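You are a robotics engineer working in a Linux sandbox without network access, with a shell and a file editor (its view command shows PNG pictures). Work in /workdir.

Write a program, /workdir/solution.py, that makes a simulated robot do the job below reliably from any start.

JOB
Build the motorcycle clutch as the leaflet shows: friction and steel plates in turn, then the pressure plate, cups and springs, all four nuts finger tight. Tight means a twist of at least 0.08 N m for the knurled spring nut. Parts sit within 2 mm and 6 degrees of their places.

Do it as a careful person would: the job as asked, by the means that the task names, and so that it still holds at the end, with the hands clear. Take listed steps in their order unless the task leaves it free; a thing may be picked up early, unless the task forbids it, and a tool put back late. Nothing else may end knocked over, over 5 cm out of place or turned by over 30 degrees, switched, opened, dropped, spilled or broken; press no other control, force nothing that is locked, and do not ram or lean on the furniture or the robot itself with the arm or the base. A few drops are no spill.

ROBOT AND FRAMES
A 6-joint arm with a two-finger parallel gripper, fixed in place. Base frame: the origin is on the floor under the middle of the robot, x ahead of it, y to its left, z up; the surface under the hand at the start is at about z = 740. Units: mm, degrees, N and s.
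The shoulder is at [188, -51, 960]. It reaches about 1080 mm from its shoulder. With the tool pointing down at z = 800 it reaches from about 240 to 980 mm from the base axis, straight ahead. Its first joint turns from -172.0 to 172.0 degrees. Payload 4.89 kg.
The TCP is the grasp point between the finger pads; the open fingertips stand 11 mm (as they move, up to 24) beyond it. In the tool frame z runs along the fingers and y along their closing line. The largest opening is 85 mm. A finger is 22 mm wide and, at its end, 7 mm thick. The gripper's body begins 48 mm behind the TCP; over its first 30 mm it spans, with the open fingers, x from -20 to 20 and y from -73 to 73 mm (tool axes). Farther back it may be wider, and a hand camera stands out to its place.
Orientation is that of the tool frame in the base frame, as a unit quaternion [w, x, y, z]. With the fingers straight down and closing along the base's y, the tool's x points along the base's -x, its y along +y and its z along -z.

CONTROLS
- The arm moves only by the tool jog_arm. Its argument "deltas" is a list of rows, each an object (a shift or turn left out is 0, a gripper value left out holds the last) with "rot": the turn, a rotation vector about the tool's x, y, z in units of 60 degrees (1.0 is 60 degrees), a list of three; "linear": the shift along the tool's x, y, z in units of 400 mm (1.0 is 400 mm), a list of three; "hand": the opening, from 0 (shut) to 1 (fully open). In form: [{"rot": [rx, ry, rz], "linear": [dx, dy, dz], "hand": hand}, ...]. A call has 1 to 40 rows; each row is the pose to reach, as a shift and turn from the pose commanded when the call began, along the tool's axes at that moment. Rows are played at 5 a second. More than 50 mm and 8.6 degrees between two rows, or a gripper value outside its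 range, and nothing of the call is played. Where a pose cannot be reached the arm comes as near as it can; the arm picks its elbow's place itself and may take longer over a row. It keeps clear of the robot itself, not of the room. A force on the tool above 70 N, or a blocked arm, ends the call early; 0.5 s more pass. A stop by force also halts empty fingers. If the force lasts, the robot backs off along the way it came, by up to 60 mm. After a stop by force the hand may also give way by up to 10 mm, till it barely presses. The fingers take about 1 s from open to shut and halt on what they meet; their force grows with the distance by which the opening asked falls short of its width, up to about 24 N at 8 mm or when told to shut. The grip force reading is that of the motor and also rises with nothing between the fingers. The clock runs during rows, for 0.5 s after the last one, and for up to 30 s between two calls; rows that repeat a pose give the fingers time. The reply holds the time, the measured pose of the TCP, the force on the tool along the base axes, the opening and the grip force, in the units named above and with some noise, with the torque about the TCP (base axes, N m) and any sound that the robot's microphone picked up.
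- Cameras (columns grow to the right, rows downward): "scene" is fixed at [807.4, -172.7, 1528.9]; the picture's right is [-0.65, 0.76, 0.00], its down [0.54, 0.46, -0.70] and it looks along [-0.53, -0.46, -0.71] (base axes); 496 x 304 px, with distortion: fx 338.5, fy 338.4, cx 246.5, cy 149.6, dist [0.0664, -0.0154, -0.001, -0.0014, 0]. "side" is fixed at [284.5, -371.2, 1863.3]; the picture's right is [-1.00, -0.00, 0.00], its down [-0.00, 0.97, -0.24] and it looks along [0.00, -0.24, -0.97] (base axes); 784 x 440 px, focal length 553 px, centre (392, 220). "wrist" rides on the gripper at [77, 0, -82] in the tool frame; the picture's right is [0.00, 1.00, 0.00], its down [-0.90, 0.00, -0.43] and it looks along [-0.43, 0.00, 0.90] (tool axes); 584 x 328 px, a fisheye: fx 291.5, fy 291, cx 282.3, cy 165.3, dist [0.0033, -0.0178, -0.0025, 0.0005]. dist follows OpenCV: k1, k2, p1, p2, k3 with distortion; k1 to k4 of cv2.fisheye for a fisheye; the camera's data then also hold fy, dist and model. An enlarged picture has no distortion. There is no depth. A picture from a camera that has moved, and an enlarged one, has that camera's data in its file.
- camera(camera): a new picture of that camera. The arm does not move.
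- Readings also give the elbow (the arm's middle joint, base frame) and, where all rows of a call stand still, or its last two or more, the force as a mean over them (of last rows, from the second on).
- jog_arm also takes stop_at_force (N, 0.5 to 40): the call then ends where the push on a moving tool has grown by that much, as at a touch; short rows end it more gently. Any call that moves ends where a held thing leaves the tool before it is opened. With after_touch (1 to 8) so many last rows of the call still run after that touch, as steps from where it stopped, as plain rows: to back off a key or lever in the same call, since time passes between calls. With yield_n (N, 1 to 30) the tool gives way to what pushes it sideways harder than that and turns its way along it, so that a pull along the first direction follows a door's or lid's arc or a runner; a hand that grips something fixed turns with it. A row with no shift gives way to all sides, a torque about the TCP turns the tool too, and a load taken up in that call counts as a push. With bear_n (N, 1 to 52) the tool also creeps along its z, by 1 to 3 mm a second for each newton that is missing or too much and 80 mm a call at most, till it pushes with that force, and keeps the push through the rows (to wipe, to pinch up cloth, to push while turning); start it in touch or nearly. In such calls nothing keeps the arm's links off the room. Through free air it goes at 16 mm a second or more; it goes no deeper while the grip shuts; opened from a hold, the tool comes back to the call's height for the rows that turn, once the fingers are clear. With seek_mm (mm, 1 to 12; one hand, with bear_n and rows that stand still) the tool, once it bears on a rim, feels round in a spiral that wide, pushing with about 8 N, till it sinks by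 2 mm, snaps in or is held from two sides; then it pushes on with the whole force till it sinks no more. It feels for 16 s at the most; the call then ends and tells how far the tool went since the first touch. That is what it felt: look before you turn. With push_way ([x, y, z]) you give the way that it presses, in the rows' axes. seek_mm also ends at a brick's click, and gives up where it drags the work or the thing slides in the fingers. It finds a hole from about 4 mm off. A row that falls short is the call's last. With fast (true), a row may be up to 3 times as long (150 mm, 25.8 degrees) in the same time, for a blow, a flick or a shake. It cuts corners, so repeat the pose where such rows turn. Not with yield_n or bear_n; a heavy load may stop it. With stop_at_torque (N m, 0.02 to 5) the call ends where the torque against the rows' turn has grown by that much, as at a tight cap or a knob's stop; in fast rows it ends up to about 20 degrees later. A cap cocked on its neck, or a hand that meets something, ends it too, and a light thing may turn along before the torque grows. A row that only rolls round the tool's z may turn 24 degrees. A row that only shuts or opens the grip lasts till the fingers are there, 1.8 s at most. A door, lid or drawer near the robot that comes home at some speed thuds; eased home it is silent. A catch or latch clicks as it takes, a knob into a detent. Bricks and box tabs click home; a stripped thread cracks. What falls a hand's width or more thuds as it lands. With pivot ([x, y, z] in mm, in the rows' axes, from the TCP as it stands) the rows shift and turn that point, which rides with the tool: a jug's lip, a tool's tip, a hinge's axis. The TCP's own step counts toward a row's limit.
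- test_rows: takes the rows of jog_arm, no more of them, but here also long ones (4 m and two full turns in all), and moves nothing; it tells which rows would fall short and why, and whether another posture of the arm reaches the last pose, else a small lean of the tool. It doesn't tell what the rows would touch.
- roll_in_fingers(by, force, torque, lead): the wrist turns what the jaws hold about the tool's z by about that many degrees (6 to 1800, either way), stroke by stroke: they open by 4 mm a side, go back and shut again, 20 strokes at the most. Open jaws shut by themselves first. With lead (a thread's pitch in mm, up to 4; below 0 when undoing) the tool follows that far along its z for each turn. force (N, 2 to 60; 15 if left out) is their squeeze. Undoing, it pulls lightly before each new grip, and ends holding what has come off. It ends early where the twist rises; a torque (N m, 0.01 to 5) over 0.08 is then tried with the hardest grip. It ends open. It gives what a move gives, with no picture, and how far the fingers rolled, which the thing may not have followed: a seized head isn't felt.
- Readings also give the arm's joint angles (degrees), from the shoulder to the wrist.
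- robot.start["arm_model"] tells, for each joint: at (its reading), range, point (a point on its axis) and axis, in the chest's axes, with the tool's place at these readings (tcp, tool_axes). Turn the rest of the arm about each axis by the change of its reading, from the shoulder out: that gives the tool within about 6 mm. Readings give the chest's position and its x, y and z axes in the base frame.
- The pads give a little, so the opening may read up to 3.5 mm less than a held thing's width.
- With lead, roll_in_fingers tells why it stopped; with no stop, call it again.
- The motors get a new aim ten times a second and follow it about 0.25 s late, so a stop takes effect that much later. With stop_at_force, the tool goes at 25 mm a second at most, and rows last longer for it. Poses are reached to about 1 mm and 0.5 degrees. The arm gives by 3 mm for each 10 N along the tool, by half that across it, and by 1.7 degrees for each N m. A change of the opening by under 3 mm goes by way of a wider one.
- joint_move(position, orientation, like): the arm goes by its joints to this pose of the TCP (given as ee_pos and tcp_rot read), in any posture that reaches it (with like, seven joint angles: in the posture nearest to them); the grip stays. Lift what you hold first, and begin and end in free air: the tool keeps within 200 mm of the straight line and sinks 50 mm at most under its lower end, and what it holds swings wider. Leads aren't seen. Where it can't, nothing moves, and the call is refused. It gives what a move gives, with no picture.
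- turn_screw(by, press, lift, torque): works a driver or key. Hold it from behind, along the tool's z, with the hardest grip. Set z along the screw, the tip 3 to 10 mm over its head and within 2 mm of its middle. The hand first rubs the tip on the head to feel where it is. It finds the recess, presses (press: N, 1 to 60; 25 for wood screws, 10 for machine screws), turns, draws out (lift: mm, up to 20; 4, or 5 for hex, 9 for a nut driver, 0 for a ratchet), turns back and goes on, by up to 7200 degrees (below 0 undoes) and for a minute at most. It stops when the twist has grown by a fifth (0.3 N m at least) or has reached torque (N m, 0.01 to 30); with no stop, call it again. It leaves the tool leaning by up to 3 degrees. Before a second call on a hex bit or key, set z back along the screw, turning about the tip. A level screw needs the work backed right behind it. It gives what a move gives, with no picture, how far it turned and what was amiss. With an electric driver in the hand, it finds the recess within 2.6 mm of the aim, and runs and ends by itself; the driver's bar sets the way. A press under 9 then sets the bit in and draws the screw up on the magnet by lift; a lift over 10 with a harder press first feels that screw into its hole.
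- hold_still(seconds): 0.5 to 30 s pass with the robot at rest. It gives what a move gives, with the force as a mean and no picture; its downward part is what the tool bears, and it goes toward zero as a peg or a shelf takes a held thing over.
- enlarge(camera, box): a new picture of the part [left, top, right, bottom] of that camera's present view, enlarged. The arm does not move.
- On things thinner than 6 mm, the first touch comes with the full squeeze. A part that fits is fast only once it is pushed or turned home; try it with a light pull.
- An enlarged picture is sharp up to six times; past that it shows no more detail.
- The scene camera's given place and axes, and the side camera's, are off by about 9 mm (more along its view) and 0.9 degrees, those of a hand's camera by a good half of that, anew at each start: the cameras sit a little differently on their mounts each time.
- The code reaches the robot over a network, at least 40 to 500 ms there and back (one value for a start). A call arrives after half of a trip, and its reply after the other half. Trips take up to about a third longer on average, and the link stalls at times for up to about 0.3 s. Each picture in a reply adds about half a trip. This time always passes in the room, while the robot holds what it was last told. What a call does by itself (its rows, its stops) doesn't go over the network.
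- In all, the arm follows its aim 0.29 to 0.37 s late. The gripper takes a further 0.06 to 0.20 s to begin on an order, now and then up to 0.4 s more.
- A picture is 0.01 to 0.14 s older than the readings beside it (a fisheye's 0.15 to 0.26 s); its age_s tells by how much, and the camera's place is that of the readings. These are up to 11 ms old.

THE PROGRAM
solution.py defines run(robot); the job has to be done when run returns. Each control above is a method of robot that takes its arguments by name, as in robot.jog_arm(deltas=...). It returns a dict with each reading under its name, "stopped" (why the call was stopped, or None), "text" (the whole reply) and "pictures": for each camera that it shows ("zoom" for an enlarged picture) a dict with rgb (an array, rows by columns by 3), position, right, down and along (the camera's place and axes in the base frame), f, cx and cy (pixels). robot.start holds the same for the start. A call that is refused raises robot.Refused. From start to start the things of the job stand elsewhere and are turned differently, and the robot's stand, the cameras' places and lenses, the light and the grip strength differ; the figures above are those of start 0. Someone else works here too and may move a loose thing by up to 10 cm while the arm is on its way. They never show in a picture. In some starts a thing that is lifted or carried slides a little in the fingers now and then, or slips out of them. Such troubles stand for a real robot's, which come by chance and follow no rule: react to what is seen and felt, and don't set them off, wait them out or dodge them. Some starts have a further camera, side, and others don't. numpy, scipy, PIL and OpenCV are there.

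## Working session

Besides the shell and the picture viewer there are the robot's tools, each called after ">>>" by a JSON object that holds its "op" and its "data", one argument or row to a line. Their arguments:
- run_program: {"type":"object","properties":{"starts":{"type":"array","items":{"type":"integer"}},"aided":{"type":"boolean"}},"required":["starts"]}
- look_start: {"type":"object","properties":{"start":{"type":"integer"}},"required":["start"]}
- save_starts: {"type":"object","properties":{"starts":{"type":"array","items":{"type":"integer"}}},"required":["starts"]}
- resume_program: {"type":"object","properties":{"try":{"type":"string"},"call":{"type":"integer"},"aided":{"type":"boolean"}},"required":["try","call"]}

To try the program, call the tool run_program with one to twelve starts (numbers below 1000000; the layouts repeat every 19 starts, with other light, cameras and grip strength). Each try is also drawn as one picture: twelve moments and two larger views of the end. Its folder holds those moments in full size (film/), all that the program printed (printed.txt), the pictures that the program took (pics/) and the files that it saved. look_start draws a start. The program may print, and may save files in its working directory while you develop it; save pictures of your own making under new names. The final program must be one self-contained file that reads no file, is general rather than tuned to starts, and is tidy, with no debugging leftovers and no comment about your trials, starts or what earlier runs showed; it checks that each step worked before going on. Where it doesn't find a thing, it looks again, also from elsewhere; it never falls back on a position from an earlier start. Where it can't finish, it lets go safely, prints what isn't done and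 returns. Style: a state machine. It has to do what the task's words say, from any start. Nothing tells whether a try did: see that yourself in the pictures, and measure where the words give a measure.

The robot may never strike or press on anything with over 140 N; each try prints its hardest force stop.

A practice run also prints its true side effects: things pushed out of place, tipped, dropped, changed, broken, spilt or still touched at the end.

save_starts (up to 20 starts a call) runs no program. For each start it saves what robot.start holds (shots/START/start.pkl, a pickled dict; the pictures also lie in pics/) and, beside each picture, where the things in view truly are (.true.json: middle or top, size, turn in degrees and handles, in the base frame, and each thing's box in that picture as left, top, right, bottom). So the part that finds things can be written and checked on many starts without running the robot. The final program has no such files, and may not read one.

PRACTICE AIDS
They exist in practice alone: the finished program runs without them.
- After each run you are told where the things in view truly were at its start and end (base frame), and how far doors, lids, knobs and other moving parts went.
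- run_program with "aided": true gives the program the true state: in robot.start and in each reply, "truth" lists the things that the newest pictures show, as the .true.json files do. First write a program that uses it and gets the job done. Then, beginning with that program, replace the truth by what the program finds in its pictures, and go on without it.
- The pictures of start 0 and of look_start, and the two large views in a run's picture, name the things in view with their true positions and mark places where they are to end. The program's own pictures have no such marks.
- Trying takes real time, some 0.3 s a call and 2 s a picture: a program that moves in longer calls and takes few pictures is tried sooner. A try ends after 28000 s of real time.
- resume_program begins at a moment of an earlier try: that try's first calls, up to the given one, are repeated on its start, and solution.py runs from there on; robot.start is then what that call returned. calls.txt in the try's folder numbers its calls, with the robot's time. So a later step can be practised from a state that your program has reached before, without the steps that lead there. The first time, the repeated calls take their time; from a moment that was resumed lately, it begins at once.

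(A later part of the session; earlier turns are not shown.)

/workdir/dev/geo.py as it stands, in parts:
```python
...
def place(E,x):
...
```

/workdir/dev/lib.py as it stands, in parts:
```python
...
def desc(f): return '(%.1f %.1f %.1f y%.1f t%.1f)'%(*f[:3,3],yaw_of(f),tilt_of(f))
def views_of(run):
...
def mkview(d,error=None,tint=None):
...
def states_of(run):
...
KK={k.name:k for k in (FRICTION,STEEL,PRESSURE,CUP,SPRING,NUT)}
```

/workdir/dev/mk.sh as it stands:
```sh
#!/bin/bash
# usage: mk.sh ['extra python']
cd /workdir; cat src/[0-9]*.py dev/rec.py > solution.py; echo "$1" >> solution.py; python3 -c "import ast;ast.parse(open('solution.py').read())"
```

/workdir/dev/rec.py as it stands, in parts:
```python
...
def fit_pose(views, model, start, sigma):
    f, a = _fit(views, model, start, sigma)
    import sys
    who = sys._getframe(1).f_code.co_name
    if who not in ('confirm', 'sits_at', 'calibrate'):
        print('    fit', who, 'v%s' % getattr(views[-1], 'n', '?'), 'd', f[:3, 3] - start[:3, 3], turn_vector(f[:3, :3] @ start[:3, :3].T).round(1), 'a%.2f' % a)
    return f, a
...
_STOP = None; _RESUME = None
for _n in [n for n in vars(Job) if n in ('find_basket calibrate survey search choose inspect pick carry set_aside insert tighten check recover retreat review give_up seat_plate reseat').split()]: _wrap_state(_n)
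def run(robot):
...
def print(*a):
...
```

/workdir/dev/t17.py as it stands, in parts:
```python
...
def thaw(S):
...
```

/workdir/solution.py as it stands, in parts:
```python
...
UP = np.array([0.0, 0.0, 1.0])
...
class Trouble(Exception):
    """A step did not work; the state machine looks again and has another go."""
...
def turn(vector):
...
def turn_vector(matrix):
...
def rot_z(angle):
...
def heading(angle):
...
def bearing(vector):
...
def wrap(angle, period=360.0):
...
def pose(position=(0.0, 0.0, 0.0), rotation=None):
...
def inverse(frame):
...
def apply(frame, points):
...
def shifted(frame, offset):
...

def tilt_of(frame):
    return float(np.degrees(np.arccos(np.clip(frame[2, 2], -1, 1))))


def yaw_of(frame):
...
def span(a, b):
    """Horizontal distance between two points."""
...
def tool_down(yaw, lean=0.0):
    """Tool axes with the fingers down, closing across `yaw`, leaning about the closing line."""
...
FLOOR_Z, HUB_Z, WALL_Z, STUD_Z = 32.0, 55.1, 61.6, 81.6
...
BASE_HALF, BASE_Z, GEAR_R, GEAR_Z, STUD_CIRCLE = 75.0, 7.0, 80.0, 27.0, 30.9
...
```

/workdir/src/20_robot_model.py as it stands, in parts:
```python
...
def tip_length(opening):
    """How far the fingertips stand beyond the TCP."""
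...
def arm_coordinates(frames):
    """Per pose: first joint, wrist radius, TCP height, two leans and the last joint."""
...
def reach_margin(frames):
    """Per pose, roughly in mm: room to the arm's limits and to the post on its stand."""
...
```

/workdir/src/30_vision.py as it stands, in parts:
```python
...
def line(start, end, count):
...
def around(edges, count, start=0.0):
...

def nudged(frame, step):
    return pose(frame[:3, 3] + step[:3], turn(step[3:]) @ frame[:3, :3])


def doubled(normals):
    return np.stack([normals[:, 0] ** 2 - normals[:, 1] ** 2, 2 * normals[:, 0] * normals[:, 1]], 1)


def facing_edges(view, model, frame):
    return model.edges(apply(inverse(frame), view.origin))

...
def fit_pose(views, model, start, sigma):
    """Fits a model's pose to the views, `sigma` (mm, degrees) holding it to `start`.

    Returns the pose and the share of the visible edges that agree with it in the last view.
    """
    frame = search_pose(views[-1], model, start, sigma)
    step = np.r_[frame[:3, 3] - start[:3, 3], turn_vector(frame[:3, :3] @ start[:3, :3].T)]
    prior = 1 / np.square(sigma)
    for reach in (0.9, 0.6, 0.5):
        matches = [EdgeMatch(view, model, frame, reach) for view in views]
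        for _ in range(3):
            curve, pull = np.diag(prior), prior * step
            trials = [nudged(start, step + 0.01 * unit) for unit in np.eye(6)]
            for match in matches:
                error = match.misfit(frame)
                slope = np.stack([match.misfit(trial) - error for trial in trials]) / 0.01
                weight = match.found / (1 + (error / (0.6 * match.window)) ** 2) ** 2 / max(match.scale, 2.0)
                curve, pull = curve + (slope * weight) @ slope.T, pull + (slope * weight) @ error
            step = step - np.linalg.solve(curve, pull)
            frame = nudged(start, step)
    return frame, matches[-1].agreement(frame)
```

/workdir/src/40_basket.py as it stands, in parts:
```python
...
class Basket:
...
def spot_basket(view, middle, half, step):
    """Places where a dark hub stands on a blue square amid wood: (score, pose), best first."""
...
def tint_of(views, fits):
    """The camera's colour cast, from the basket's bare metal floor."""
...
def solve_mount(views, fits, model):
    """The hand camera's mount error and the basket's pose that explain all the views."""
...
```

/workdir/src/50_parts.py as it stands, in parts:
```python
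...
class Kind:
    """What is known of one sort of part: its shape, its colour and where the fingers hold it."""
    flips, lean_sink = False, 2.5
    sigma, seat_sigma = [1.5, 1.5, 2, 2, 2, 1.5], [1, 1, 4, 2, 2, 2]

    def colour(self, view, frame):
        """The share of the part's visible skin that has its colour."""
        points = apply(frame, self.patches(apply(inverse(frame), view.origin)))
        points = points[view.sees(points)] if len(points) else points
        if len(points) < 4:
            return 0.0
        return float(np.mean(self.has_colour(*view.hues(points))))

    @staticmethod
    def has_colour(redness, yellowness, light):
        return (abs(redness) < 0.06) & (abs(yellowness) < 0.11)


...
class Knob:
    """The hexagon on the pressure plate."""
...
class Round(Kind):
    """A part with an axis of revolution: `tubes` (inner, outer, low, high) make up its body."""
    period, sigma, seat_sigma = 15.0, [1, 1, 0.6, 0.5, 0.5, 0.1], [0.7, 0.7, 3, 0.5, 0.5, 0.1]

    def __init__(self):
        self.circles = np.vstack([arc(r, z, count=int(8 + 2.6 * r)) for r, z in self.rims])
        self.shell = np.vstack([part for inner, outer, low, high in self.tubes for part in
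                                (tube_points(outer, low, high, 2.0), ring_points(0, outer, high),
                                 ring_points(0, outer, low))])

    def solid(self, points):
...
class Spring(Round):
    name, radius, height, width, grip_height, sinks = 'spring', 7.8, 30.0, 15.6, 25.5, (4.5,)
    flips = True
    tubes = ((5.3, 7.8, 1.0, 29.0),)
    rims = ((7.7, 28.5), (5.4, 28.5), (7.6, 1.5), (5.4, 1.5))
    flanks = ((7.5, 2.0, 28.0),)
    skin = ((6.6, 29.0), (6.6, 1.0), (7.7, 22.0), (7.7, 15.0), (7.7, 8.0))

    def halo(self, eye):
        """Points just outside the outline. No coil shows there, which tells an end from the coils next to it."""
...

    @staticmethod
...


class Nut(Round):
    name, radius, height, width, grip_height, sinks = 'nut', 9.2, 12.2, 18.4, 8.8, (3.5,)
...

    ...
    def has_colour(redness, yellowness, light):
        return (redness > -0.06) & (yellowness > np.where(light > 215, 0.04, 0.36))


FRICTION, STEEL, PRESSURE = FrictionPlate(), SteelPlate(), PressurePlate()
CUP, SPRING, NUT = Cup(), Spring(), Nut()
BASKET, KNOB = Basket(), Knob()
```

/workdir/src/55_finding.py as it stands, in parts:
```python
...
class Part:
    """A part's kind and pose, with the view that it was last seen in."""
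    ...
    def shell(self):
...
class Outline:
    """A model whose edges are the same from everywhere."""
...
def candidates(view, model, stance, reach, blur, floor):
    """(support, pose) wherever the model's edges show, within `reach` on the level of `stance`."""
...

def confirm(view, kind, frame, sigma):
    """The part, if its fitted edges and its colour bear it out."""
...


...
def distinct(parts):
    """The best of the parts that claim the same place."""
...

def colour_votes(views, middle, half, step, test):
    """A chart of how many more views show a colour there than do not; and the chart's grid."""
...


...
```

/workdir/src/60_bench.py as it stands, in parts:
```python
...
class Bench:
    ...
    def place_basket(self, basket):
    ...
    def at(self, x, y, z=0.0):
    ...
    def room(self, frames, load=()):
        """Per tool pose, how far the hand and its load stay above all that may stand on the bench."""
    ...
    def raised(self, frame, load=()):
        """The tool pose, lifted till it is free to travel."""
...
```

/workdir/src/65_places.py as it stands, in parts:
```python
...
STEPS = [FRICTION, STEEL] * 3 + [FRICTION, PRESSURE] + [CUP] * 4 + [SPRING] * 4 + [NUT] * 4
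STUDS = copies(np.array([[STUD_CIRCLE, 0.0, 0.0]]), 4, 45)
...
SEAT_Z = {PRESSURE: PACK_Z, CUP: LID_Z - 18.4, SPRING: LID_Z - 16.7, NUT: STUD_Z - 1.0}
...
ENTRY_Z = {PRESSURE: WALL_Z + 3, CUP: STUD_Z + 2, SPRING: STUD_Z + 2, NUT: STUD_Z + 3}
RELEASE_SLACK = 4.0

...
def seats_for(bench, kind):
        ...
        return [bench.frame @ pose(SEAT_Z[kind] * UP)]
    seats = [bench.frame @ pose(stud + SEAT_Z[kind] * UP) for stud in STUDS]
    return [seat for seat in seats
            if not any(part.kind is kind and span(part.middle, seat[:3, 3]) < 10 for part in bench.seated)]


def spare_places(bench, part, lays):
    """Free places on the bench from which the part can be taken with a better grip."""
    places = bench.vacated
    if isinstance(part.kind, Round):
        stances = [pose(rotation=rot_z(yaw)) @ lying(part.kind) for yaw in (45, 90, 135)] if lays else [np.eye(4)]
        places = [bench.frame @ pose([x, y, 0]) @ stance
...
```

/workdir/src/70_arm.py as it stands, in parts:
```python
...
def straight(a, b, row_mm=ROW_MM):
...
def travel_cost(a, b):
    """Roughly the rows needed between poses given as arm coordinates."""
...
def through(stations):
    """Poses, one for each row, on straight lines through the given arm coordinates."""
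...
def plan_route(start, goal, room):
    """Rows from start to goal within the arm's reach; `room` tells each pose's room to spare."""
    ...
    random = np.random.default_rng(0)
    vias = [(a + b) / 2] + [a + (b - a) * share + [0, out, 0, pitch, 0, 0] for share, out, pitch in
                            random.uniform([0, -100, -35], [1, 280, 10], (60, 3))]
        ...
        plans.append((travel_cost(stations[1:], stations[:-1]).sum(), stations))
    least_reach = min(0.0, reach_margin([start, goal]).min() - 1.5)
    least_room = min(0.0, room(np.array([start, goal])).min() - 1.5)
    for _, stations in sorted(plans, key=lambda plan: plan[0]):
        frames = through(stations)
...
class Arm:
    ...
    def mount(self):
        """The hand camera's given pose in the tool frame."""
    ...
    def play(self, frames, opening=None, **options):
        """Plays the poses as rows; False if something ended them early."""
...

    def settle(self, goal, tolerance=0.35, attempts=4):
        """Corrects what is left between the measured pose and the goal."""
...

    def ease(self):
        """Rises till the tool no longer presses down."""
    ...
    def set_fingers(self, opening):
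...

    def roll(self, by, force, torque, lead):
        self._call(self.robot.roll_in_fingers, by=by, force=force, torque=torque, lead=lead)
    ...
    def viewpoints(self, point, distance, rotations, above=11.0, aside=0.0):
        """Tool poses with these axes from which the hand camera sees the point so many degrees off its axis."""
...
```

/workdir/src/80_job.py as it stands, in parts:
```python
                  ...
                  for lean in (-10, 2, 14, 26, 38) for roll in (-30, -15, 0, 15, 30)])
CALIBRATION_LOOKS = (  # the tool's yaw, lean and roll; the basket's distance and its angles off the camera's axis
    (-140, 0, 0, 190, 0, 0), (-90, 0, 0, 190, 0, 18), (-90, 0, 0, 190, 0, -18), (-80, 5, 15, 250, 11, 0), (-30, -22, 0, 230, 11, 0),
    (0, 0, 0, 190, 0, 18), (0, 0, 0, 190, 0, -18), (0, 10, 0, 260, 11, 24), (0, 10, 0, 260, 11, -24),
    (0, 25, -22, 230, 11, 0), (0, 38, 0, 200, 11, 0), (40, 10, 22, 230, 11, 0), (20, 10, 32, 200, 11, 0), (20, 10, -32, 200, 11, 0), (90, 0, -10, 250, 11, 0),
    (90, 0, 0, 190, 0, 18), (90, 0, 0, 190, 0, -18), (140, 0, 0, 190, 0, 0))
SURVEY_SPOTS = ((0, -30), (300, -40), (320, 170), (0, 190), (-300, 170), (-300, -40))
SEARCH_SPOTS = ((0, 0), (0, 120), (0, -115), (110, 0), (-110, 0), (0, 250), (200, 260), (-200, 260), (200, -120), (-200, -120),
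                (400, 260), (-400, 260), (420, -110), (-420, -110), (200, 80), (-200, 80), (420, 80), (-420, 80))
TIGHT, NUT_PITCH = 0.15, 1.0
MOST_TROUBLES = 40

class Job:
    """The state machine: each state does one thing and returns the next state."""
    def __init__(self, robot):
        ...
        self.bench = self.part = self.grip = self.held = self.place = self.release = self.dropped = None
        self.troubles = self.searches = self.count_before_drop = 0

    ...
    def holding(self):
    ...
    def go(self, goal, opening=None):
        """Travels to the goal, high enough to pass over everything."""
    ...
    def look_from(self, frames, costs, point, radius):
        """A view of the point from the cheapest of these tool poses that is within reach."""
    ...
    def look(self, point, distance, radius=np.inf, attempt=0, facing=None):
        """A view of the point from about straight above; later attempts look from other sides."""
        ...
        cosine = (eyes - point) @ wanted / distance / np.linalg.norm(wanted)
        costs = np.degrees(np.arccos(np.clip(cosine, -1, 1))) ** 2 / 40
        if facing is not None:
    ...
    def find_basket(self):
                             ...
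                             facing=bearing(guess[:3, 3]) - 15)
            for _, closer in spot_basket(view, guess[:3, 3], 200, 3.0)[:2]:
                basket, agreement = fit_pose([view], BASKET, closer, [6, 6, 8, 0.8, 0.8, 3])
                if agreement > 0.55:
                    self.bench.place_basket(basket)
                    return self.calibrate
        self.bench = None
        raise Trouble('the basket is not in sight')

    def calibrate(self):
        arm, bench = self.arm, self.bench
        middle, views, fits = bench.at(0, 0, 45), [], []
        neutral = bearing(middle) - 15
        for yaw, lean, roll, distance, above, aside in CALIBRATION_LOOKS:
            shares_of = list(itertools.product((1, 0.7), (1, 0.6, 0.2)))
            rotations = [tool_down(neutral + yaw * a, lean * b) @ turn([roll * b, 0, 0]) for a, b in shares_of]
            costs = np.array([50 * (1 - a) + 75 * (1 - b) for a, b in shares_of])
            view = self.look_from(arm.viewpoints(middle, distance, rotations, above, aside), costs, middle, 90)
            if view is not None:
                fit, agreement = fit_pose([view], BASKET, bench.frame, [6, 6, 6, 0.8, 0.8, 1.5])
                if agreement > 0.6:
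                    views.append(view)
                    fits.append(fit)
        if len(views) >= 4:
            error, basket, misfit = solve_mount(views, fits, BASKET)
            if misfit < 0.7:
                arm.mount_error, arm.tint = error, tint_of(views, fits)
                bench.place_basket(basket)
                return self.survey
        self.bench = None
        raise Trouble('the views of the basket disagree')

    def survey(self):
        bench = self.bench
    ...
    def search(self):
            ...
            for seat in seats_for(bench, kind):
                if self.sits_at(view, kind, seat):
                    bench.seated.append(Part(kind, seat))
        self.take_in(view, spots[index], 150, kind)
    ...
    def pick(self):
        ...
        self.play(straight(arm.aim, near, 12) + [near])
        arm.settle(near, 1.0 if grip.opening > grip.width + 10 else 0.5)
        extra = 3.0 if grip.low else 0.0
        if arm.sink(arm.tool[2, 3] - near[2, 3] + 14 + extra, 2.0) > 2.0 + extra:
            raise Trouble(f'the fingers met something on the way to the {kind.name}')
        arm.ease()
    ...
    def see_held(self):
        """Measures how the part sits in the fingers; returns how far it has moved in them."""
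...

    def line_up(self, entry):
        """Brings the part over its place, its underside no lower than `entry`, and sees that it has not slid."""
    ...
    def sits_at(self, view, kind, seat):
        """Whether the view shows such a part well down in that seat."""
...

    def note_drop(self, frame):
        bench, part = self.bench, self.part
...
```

View /workdir/v/a.png

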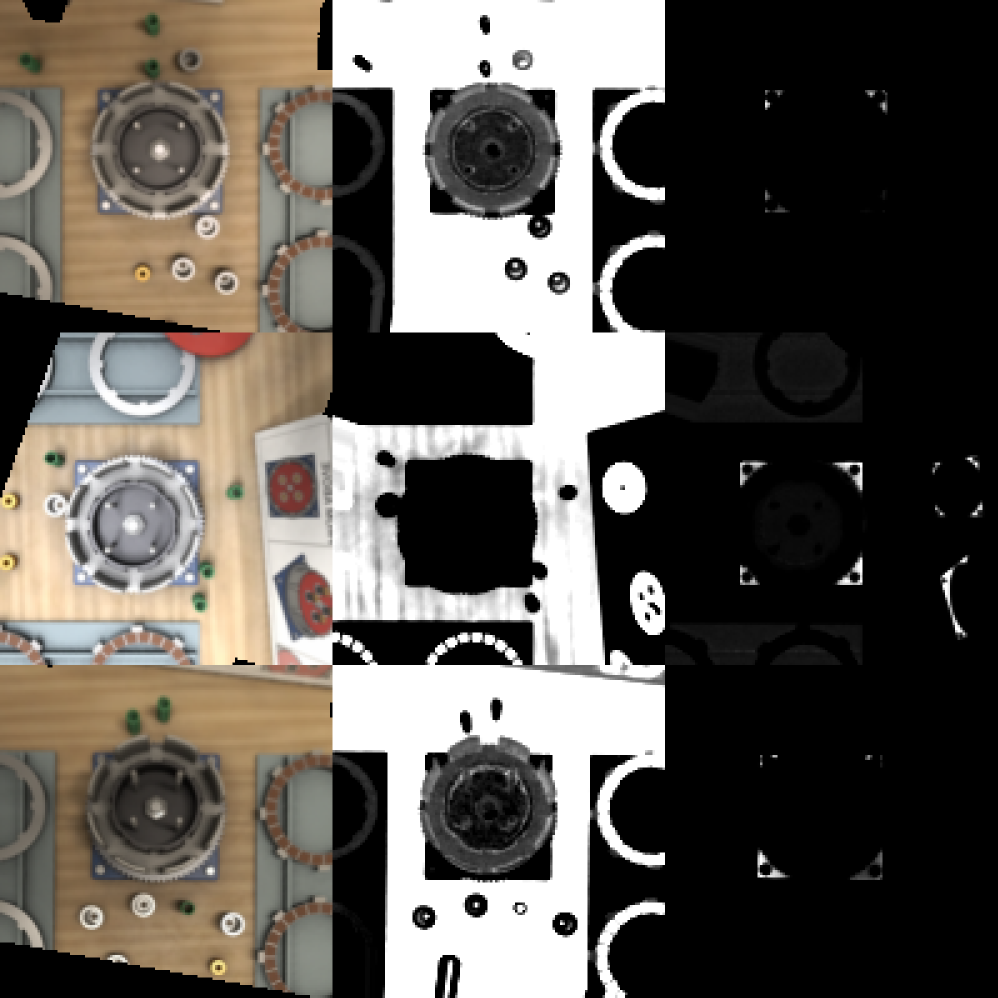

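```bash
cd /workdir && python3 - <<'EOF'
p='src/55_finding.py'; s=open(p).read()
s=s.replace('''def confirm(view''','''def locate_basket(view, guess):
    """The basket's pose near a rough guess, or None. Its square foot tells the studs' quarter."""
    foot = around([line((BASE_HALF, side * 45, BASE_Z), (BASE_HALF, side * 72, BASE_Z), 16) for side in (-1, 1)], 4)
    seen = []
    for yaw in range(0, 90, 3):
        stance = pose(guess[:3, 3], rot_z(yaw))
        seen += candidates(view, Outline(facing_edges(view, BASKET, stance), foot), stance, 90, 2.0, 0.1)
    if seen:
        basket, agreement = fit_pose([view], BASKET, max(seen, key=lambda entry: entry[0])[1], [4, 4, 8, 0.8, 0.8, 2])
        return basket if agreement > 0.55 else None


def confirm(view''')
open(p,'w').write(s)
p='src/80_job.py'; s=open(p).read()
s=s.replace('''            for _, closer in spot_basket(view, guess[:3, 3], 200, 3.0)[:2]:
                basket, agreement = fit_pose([view], BASKET, closer, [6, 6, 8, 0.8, 0.8, 3])
                if agreement > 0.55:
                    self.bench.place_basket(basket)
                    return self.calibrate
''','''            basket = locate_basket(view, guess)
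            if basket is not None:
                self.bench.place_basket(basket)
                return self.calibrate
''')
open(p,'w').write(s)
EOF
cd dev; cat > t22.py <<'EOF'
from lib import *
import time,lib
_c=candidates
def cand(*a):
    r=_c(*a); ALL.extend(r); return r
lib.candidates=cand
for run in sorted(glob.glob('/workdir/runs/01[0146]*')):
    D=views_of(run); d=D[0]; v=mkview(d); ALL=[]
    if not d.get('state'): continue
    g=d['state']['bench']['frame']; F=[d for d in D if d['tag']=='survey'][0]['state']['bench']['frame']
    t=time.time(); f=locate_basket(v,g); o=inverse(F)@f
    wrong=[s for s,q in ALL if span(q[:3,3],f[:3,3])>10 or abs(wrap(yaw_of(q)-yaw_of(f),90))>10]
    print(run[-11:],desc(inverse(F)@g),desc(o),'%.2f wrong %.2f %.1fs'%(max(s for s,_ in ALL),max(wrong),time.time()-t))
EOF
python3 t22.py
```

```text
011_start13 (7.2 4.0 -0.1 y0.0 t0.0) (0.5 3.9 9.6 y0.8 t0.6) 0.42 wrong 0.28 1.1s
011_start16 (-25.0 -35.0 -0.3 y0.3 t0.0) (3.9 1.3 -1.4 y-89.6 t0.7) 0.43 wrong 0.27 1.1s
/011_start5 (-9.9 10.0 -0.1 y0.0 t0.0) (7.2 -1.0 -4.9 y-0.6 t0.5) 0.43 wrong 0.26 1.0s
/014_start0 (10.7 19.7 0.0 y-1.0 t0.0) (-2.1 3.6 6.2 y-0.5 t0.4) 0.36 wrong 0.24 1.0s
014_start13 (7.2 4.0 -0.2 y0.0 t0.0) (0.4 3.8 9.7 y0.7 t0.6) 0.42 wrong 0.29 1.1s
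014_start16 (-24.9 -35.0 -0.3 y0.4 t0.0) (3.9 1.3 -1.4 y-89.5 t0.7) 0.44 wrong 0.28 1.1s
/014_start5 (-9.9 10.0 -0.0 y-0.0 t0.0) (7.1 -1.0 -4.9 y-0.7 t0.5) 0.43 wrong 0.26 1.1s
/014_start6 (10.3 15.0 0.9 y0.1 t0.0) (3.0 -2.8 1.4 y0.2 t0.2) 0.42 wrong 0.25 1.1s
/016_start0 (10.3 20.0 0.1 y0.0 t0.0) (-2.2 3.6 6.3 y0.5 t0.4) 0.37 wrong 0.24 1.1s
016_start13 (7.2 4.0 -0.1 y-0.0 t0.0) (0.4 4.0 9.5 y0.7 t0.6) 0.43 wrong 0.28 1.2s
016_start16 (-25.1 -34.8 0.3 y-0.1 t0.0) (4.0 1.2 -0.9 y-89.9 t0.7) 0.43 wrong 0.28 1.1s
/016_start6 (10.3 15.4 0.1 y0.0 t0.0) (3.3 -2.5 0.4 y0.1 t0.3) 0.41 wrong 0.24 1.2s
```

```bash
cd /workdir/dev; grep -n -B6 -A3 "no route" ../runs/014_start6/log.txt | head -14; cat > t23.py <<'EOF'
from t17 import *
S=states_of('014_start6')
k=[i for i,s in enumerate(S) if s['name']=='recover' and S[i-1]['name']=='carry'][0]
s=S[k]; B=thaw(s['S']); J=s['S']['job']; load=apply(J['held'],KK[s['S']['part']['kind']].shell[::7])
a=B.raised(s['arm']['aim'],load); b=B.raised(J['release'],load)
print(arm_coordinates([s['arm']['aim'],a,b]),reach_margin([s['arm']['aim'],a,b]),B.room(np.array([a,b]),load), desc(inverse(B.frame)@J['place']))
print([reach_margin(shifted(a,z*UP)).round() for z in range(0,200,30)],[reach_margin(shifted(b,z*UP)).round() for z in range(0,200,30)])
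ca,cb=arm_coordinates([a,b]); F=through(np.array([ca,cb])); print(reach_margin(F).round(),B.room(F,load).round())
EOF
python3 t23.py
```

```text
73-[c165 t260] set_aside 
74-    fit see_held v48 d [-0.14 -0.05  0.06] [-0.1  0.2 -0. ] a1.00
75-[c171 t268] inspect #5 steel plate (-360.9 163.6 12.9 y-0.0 t0.3)
76-[c174 t272] pick lean 48 sq 0 open 28.4 low 0
77-    fit pick v50 d [-1.46 -1.52  1.69] [-0.  -1.4  0. ] a0.88
78-[c181 t287] carry 
79:carry: no route
80-[c182 t288] recover 
81-[c182 t288] carry 
82:carry: no route
83-[c183 t290] recover 
84-[c183 t290] carry 
85:carry: no route
86-[c184 t292] recover 
[[-77.06 827.33 884.9   -0.28   0.31 -75.12]
 [-77.06 827.33 884.9   -0.28   0.31 -75.12]
 [-93.01 744.71 862.23  -0.18  -0.02 -92.95]] [63.66 63.66 90.22] [64.96  2.97] (0.0 0.0 44.6 y45.0 t0.0)
[array([64.]), array([56.]), array([48.]), array([38.]), array([28.]), array([16.]), array([4.])] [array([90.]), array([85.]), array([80.]), array([77.]), array([74.]), array([72.]), array([71.])]
[ 64.  77.  91. 105. 120. 107.  90.] [65. 39. 26. 15. 11.  7.  3.]
```

```bash
cd /workdir/dev; sed -i "s/and S\[i-1\]\['name'\]=='carry'\]\[0\]/and s['call']==182][0]/" t23.py; python3 t23.py
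```

```text
[[-111.36  571.49  788.01   21.52  -42.88 -119.95]
 [-111.36  571.49  815.01   21.52  -42.88 -119.95]
 [ -61.14  738.51  816.52  -28.09  -40.58  -50.59]] [ 22.25  10.79 156.39] [1.3  3.05] (189.7 162.6 12.0 y0.0 t0.1)
[array([11.]), array([0.]), array([-7.]), array([-13.]), array([-17.]), array([-20.]), array([-20.])] [array([156.]), array([153.]), array([148.]), array([141.]), array([134.]), array([125.]), array([115.])]
[ 11.  24.  37.  51.  66.  80.  96. 112. 128. 144. 162. 179. 185. 171. 156.] [  1.   1.   1.   1.  -4. -13. -33. -45. -45. -45. -45. -45. -38. -13.   3.]
```

```bash
cd /workdir && python3 - <<'EOF'
p='src/10_geometry.py'; s=open(p).read()
s=s.replace('''def tilt_of(frame):''','''def nudged(frame, step):
    """The pose after a step: a shift and a turn about its own origin, both in base axes."""
    return pose(frame[:3, 3] + step[:3], turn(step[3:]) @ frame[:3, :3])


def step_between(a, b):
    return np.r_[b[:3, 3] - a[:3, 3], turn_vector(b[:3, :3] @ a[:3, :3].T)]


def tilt_of(frame):''')
open(p,'w').write(s)
p='src/30_vision.py'; s=open(p).read()
s=s.replace('''def nudged(frame, step):
    return pose(frame[:3, 3] + step[:3], turn(step[3:]) @ frame[:3, :3])


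''','')
s=s.replace("step = np.r_[frame[:3, 3] - start[:3, 3], turn_vector(frame[:3, :3] @ start[:3, :3].T)]","step = step_between(start, frame)")
open(p,'w').write(s)

p='src/50_parts.py'; s=open(p).read()
s=s.replace('''class Nut(Round):''','''class SpringTop(Spring):
    """What shows of a spring that stands in its cup."""
    rims, flanks, skin = Spring.rims[:2], ((7.5, 19.0, 28.0),), ((6.6, 29.0),)


class Nut(Round):''')
s=s.replace("BASKET, KNOB = Basket(), Knob()","BASKET, KNOB, SPRING_TOP = Basket(), Knob(), SpringTop()")
s=s.replace("sigma, seat_sigma = [1.5, 1.5, 2, 2, 2, 1.5], [1, 1, 4, 2, 2, 2]","sigma, seat_sigma, seat_slack = [1.5, 1.5, 2, 2, 2, 1.5], [1, 1, 4, 3, 3, 2], 1.6")
s=s.replace("    period, sigma, seat_sigma = 15.0, [1, 1, 0.6, 0.5, 0.5, 0.1], [0.7, 0.7, 3, 0.5, 0.5, 0.1]","    period = 15.0\n    sigma, seat_sigma, seat_slack = [1, 1, 0.6, 0.5, 0.5, 0.1], [0.7, 0.7, 3, 0.5, 0.5, 0.1], 4.0")
s=s.replace('''    flips = True
    tubes = ((3.3''','''    flips, seat_sigma, seat_slack = True, [0.3, 0.3, 3, 0.3, 0.3, 0.1], 2.6
    tubes = ((3.3''')
s=s.replace("return (redness > -0.06) & (yellowness > np.where(light > 215, 0.04, 0.36))","return (light > 235) | (redness > -0.06) & (yellowness > np.where(light > 215, 0.04, 0.36))") if False else s
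open(p,'w').write(s)

p='src/65_places.py'; s=open(p).read()
s=s.replace("RELEASE_SLACK = 4.0","RELEASE_SLACK, NUT_TRAVEL = 4.0, 5.3")
s=s.replace('''    seats = [bench.frame @ pose(stud + SEAT_Z[kind] * UP) for stud in STUDS]
''','''    seats = [bench.frame @ pose(stud + SEAT_Z[kind] * UP) for stud in STUDS]
    if kind is CUP:
        holes = apply(bench.seated[STEPS.index(PRESSURE)].frame, STUDS)
        seats = [shifted(seat, (min(holes, key=lambda hole: span(hole, seat[:3, 3])) - seat[:3, 3]) * [0.6, 0.6, 0])
                 for seat in seats]
    if kind is SPRING:
        cups = [part.middle for part in bench.seated if part.kind is CUP]
        seats = [shifted(seat, (min(cups, key=lambda cup: span(cup, seat[:3, 3])) - seat[:3, 3]) * [0.8, 0.8, 0])
                 for seat in seats]
''')
open(p,'w').write(s)

p='src/70_arm.py'; s=open(p).read()
a=s.index('    vias = [(a + b) / 2]'); b=s.index('    least_reach =')
s=s[:a]+'''    plans = [np.array([a, b])]
    for out, pitch, rise, first, last in [(0, 0, rise, 0, 1) for rise in (0, 30, 70, 120, 190)] + list(
            random.uniform([-100, -35, 0, -0.4, 0.6], [280, 10, 190, 0.4, 1.4], (600, 5))):
        stations = a + (b - a) * np.clip([0, first, random.uniform(first, last), last, 1], 0, 1)[:, None]
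        stations[2] += [0, out, 0, pitch, 0, 0]
        stations[1:4, 2] = np.maximum(stations[1:4, 2], min(a[2], b[2]) + rise)
        plans.append(stations)
'''+s[b:]
s=s.replace("for _, stations in sorted(plans, key=lambda plan: plan[0]):","for stations in sorted(plans, key=lambda plan: travel_cost(plan[1:], plan[:-1]).sum()):")
a=s.index('    def settle('); b=s.index('    def ease(')
s=s[:a]+'''    def settle(self, goal, tolerance, least=0, point=(0.0, 0.0, 0.0)):
        """Brings a point that rides with the tool close to where the goal has it.

        The arm stops a little differently each time, so it comes again and again,
        `least` times or more, and aims off by its mean error.
        """
        point, errors = pose(point), []
        for attempt in range(30):
            errors.append(step_between(self.aim @ point, self.tool @ point))
            miss = step_between(goal @ point, self.tool @ point)
            size = max(np.hypot(*miss[:2]) / tolerance, abs(miss[2]) / 0.8, np.linalg.norm(miss[3:]) / 0.3)
            if attempt >= least and size < 1 + attempt / 25:
                return
            aim = nudged(goal @ point, -np.mean(errors, 0)) @ inverse(point)
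            if not self.play([shifted(aim, 2 * UP), aim, aim]):
                raise Trouble('the arm cannot settle')

    def sink(self, depth, slack, row_mm=1.5):
        """Goes straight down; where something holds the tool up, it feels for a way past.

        True if it came within `slack` of that depth.
        """
        line, end = self.aim, self.tool[2, 3] - depth
        for attempt in range(7):
            goal = shifted(line, (attempt > 0) * 0.6 * heading(137.0 * attempt) - depth * UP)
            top = shifted(goal, (self.aim[2, 3] + (attempt > 0) - goal[2, 3]) * UP)
            self.play([top] + straight(top, goal, row_mm) + [goal], stop_at_force=5)
            if self.tool[2, 3] < end + slack:
                return True
        return False

'''+s[b:]
s=s.replace('''    def roll(self''','''    def rub(self, radius, force):
        """Rubs round in small circles, pressing down lightly."""
        self.play([self.aim] * 8 + [shifted(self.aim, radius * min(1, k / 12) * heading(45 * k)) for k in range(30)],
                  bear_n=force)
        self.aim = self.tool

    def roll(self''')
open(p,'w').write(s)

p='src/80_job.py'; s=open(p).read()
a=s.index('CALIBRATION_LOOKS = '); b=s.index('SURVEY_SPOTS =')
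s=s[:a]+'''CALIBRATION_LOOKS = (  # the tool's yaw, lean and roll; the basket's distance and its angles off the camera's axis
    (0, 10, 0, 260, 11, 24), (0, 10, 0, 260, 11, -24), (-30, -22, 0, 230, 11, 0), (-80, 5, 15, 250, 11, 0),
    (-90, 0, 0, 190, 0, 18), (-90, 0, 0, 190, 0, -18), (0, 0, 0, 190, 0, -18), (0, 0, 0, 190, 0, 18),
    (0, 25, -22, 230, 11, 0), (40, 10, 22, 230, 11, 0), (90, 0, 0, 190, 0, 18), (90, 0, 0, 190, 0, -18))
'''+s[b:]
a=s.index('    def calibrate('); b=s.index('    def survey(')
s=s[:a]+'''    def calibrate(self):
        """Views the basket from many sides, to learn its pose and how the hand camera sits on its mount."""
        arm, bench = self.arm, self.bench
        basket, views, fits, misfit = bench.frame, [], [], np.inf
        for yaw, lean, roll, distance, above, aside in CALIBRATION_LOOKS:
            middle, scales = apply(basket, 45 * UP), list(itertools.product((1, 0.7), (1, 0.6, 0.2)))
            rotations = [tool_down(bearing(middle) - 15 + yaw * a, lean * b) @ turn([roll * b, 0, 0]) for a, b in scales]
            view = self.look_from(arm.viewpoints(middle, distance, rotations, above, aside),
                                  np.array([50 * (1 - a) + 75 * (1 - b) for a, b in scales]), middle, 90)
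            if view is not None:
                fit, agreement = fit_pose([view], BASKET, basket, [5, 5, 6, 0.8, 0.8, 1.5])
                if agreement > 0.6:
                    views.append(view)
                    fits.append(fit)
                    arm.mount_error, basket, misfit = solve_mount(views, fits, BASKET)
        if len(views) < 8 or misfit > 0.7:
            self.bench, arm.mount_error = None, np.eye(4)
            raise Trouble('the views of the basket disagree')
        print('   calibrated', len(views), misfit, desc(basket))
        arm.tint = tint_of(views, fits)
        bench.place_basket(basket)
        return self.survey

'''+s[b:]
s=s.replace("costs = np.degrees(np.arccos(np.clip(cosine, -1, 1))) ** 2 / 40","costs = np.degrees(np.arccos(np.clip(cosine, -1, 1))) ** 2 / (8 if attempt else 40)")
s=s.replace('''                if self.sits_at(view, kind, seat):
                    bench.seated.append(Part(kind, seat))''','''                frame = self.seen_in(view, kind, seat)
                if frame is not None and kind is not NUT:
                    bench.seated.append(Part(kind, frame))''')
s=s.replace('''        arm.settle(near, 1.0 if grip.opening > grip.width + 10 else 0.5)
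        extra = 3.0 if grip.low else 0.0
        if arm.sink(arm.tool[2, 3] - near[2, 3] + 14 + extra, 2.0) > 2.0 + extra:
''','''        arm.settle(near, 1.0, 0 if grip.opening > grip.width + 10 else 3)
        extra = 3.0 if grip.low else 0.0
        if not arm.sink(arm.tool[2, 3] - near[2, 3] + 14 + extra, 2.0 + extra, 2.0):
''')
a=s.index('    def line_up('); b=s.index('    def note_drop(')
s=s[:a]+'''    def line_up(self, entry, tolerance, least):
        """Brings the part over its place, its underside no lower than `entry`, and sees that it has not slid."""
        for _ in range(4):
            self.aim(self.place)
            above = shifted(self.release, max(0.0, entry - (self.release @ self.held)[2, 3]) * UP)
            self.play(straight(self.arm.aim, above, 10) + [above])
            self.arm.settle(above, tolerance, least, self.held[:3, 3])
            if self.see_held() < 0.6:
                return

    def lower(self, beyond, slack):
        """Takes the part down to where it is let go, or by `beyond` more."""
        down = self.arm.sink(self.arm.tool[2, 3] - self.release[2, 3] + beyond, slack + beyond)
        print('   lowered', down, self.arm.tool[:3, 3] - self.release[:3, 3], self.arm.force)
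        if not self.holding():
            raise Trouble(f'the {self.part.kind.name} slipped out')
        return down

    def let_go(self):
        self.arm.ease()
        self.arm.set_fingers(self.grip.width + 2 * RELEASE_SLACK)
        self.held = None

    def set_aside(self):
        part = self.part
        self.line_up(self.place[2, 3] + 7, 1.5, 0)
        self.lower(0.5, 5.0)
        self.let_go()
        part.frame, part.view, part.failures = self.place, None, 0
        self.bench.loose.append(part)
        return self.choose

    def insert(self):
        kind = self.part.kind
        if isinstance(kind, Plate):
            self.line_up(0.0, 0.2, 0)
        else:
            self.line_up(self.bench.z + ENTRY_Z[kind], 1.0, 4)
            if not self.lower(2.0 * (kind is NUT), 2.5):
                raise Trouble(f'the {kind.name} does not go down to its place')
        self.fixes = 0
        if kind is NUT:
            return self.tighten
        if kind is PRESSURE:
            above = shifted(self.release, 1.5 * UP)
            self.play([above] * 2)
            self.arm.settle(above, 0.25)
        print('   release', step_between(self.release @ self.held, self.arm.tool @ self.held))
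        self.let_go()
        return self.check

    def tighten(self):
        """Runs the nut down till the twist rises."""
        self.held = None
        for _ in range(5):
            self.arm.roll(1800, 15, TIGHT, NUT_PITCH)
            print({k: v for k, v in self.arm.reply.items() if k not in ('text', 'pictures', 'truth') and k[:5] not in 'joint chest elbow tcp_r'})
            if self.arm.reply['stopped']:
                break
        self.tight = 'torque asked for' in (self.arm.reply['stopped'] or '')
        return self.check

    def seen_in(self, view, kind, seat):
        """The pose of such a part if the view shows it well down in that seat, else None."""
        model = SPRING_TOP if kind is SPRING else kind
        seat = shifted(seat, -NUT_TRAVEL * (kind is NUT) * UP)
        frame, agreement = fit_pose([view], model, seat, kind.seat_sigma)
        offset = inverse(seat) @ frame
        print('   sits', kind.name, desc(offset), 'a%.2f c%.2f' % (agreement, model.colour(view, frame)))
        if (agreement > 0.45 and model.colour(view, frame) > 0.3 and np.hypot(*offset[:2, 3]) < 2
                and abs(offset[2, 3]) < kind.seat_slack and tilt_of(offset) < 2.5):
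            return frame

    def check(self):
        """Looks whether the part sits in its place, or is caught above it."""
        bench, part, kind = self.bench, self.part, self.part.kind
        for attempt in range(2 * self.fixes, 2 * self.fixes + 2):
            view = self.look(bench.at(0, 0, WALL_Z), 170, 80 if kind.radius > 20 else 55, attempt)
            frame = self.seen_in(view, kind, self.place)
            if frame is not None and (kind is not NUT or self.tight):
                part.frame = frame
                bench.seated.append(part)
                return self.choose
        self.fixes += 1
        caught = find_caught(view, kind, self.place, bench.z + WALL_Z) if self.fixes <= MOST_FIXES else None
        if caught is not None:
            print('   caught', desc(inverse(bench.frame) @ caught.frame), caught.score)
            part.frame = caught.frame
            return self.grip_nut_again if kind is NUT else self.rub_home
        self.note_drop(self.place)
        raise Trouble(f'the {kind.name} does not sit in its place')

    def rub_home(self):
        """Rubs a plate that is caught on the hub or the wall, at its high side, so that it drops."""
        frame, kind = self.part.frame, self.part.kind
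        high = bearing(-frame[:3, 2]) + (0, 25, -25)[self.fixes % 3]
        spot = self.bench.at(0, 0) + RUB_RADIUS * heading(high)
        spot[2] = max(self.part.shell[:, 2].max(), self.bench.z + HUB_Z) + tip_length(0) + 3
        tools = np.array([pose(spot, tool_down(high + side)) for side in (90, -90)])
        self.go(tools[np.argmax(reach_margin(tools))], 0)
        self.arm.settle(tools[np.argmax(reach_margin(tools))], 0.6)
        self.arm.rub(2.0, 4)
        return self.check

    def grip_nut_again(self):
        """Takes hold of a nut that stands on its stud and is not yet tight."""
        tool = shifted(self.release, (self.part.frame[2, 3] - self.place[2, 3]) * UP)
        self.go(shifted(tool, 14 * UP), self.grip.width + 2 * RELEASE_SLACK)
        self.arm.settle(shifted(tool, 14 * UP), 1.0, 3)
        return self.tighten if self.arm.sink(14, 2.0) else self.check

'''+s[b:]
s=s.replace("self.troubles = self.searches = self.count_before_drop = 0","self.troubles = self.searches = self.fixes = self.count_before_drop = 0\n        self.tight = False")
s=s.replace("TIGHT, NUT_PITCH = 0.15, 1.0\nMOST_TROUBLES = 40","TIGHT, NUT_PITCH, RUB_RADIUS = 0.15, 1.0, 54.0\nMOST_TROUBLES, MOST_FIXES = 25, 4")
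open(p,'w').write(s)

p='src/55_finding.py'; s=open(p).read()
s=s.replace('''def colour_votes(''','''def find_caught(view, kind, seat, rim):
    """A plate that hangs in the basket between its seat and the rim, or a nut that stands on its stud."""
    if kind is NUT:
        return confirm(view, kind, shifted(seat, -2 * UP), kind.seat_sigma)
    if not isinstance(kind, Plate):
        return None
    starts = [shifted(seat, (rim - seat[2, 3]) * UP)]
    for share, yaw in itertools.product((0.2, 0.45), range(0, 360, 45)):
        rise = share * (rim - seat[2, 3])
        starts.append(nudged(seat, np.r_[rise * UP, np.degrees(rise / 60) * heading(yaw)]))
    found = distinct(confirm(view, kind, start, [1, 1, 3, 3, 3, 2]) for start in starts)
    return found[0] if found else None


def colour_votes(''')
open(p,'w').write(s)
p='dev/rec.py'; s=open(p).read()
s=s.replace("review give_up seat_plate reseat","review give_up rub_home grip_nut_again").replace("'sits_at'","'seen_in'")
open(p,'w').write(s)
EOF
cd dev; cat > t24.py <<'EOF'
from t17 import *
import lib
for run in ('014_start13','014_start5'):
    D=[d for d in views_of(run) if d['tag']=='check'][1:3]
    for d in D:
        v=mkview(d); J=d['state']['job']; F=d['state']['bench']['frame']
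        f,a=fit_pose([v],STEEL,J['place'],STEEL.seat_sigma); t=time.time()
        c=find_caught(v,STEEL,J['place'],F[2,3]+WALL_Z); print(run,desc(inverse(J['place'])@f),round(a,2),'|',c and desc(inverse(F)@c.frame),c and (round(c.score,2),round(bearing(-(inverse(F)@c.frame)[:3,2]))),round(time.time()-t,1))
S=states_of('014_start6'); s=[s for s in S if s['name']=='recover' and s['call']==182][0]
B=thaw(s['S']); J=s['S']['job']; load=apply(J['held'],STEEL.shell[::7])
a=B.raised(s['arm']['aim'],load); b=B.raised(J['release'],load); t=time.time(); print(len(plan_route(a,b,lambda f:B.room(f,load))),time.time()-t)
EOF
python3 t24.py
```

```text
014_start13 (0.8 0.1 13.3 y-0.1 t3.6) 0.51 | (0.5 -0.1 46.8 y-0.3 t9.7) (np.float64(0.51), -142) 0.7
014_start13 (0.8 0.1 13.3 y-0.0 t3.6) 0.51 | (0.5 -0.0 46.8 y-0.2 t9.7) (np.float64(0.52), -142) 0.7
014_start5 (0.2 0.3 11.1 y0.0 t10.3) 0.83 | (0.2 0.3 47.2 y0.0 t10.5) (np.float64(0.67), -112) 0.7
014_start5 (0.1 0.3 11.2 y0.0 t10.3) 0.84 | (0.2 0.3 47.2 y0.0 t10.5) (np.float64(0.67), -113) 0.7
17 0.08965396881103516
```

```bash
cd /workdir && cat > dev/inj1.py <<'EOF'
_STOP=lambda J,n: n=='choose' and len(J.bench.seated)>=12
_let_go=Job.let_go
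def _lg(self):
    if _TAG[0]=='insert' and len(self.bench.seated)==1 and not hasattr(self,'_inj'):
        self._inj=1; w=1.3*heading(self.arm.reply['time_s']*1234.5); print('  inject',w@self.bench.frame[:3,:3])
        self.arm.settle(shifted(self.release,w),0.3)
    _let_go(self)
Job.let_go=_lg
EOF
dev/mk.sh "$(cat dev/inj1.py)"
```

```text
(no output)
```

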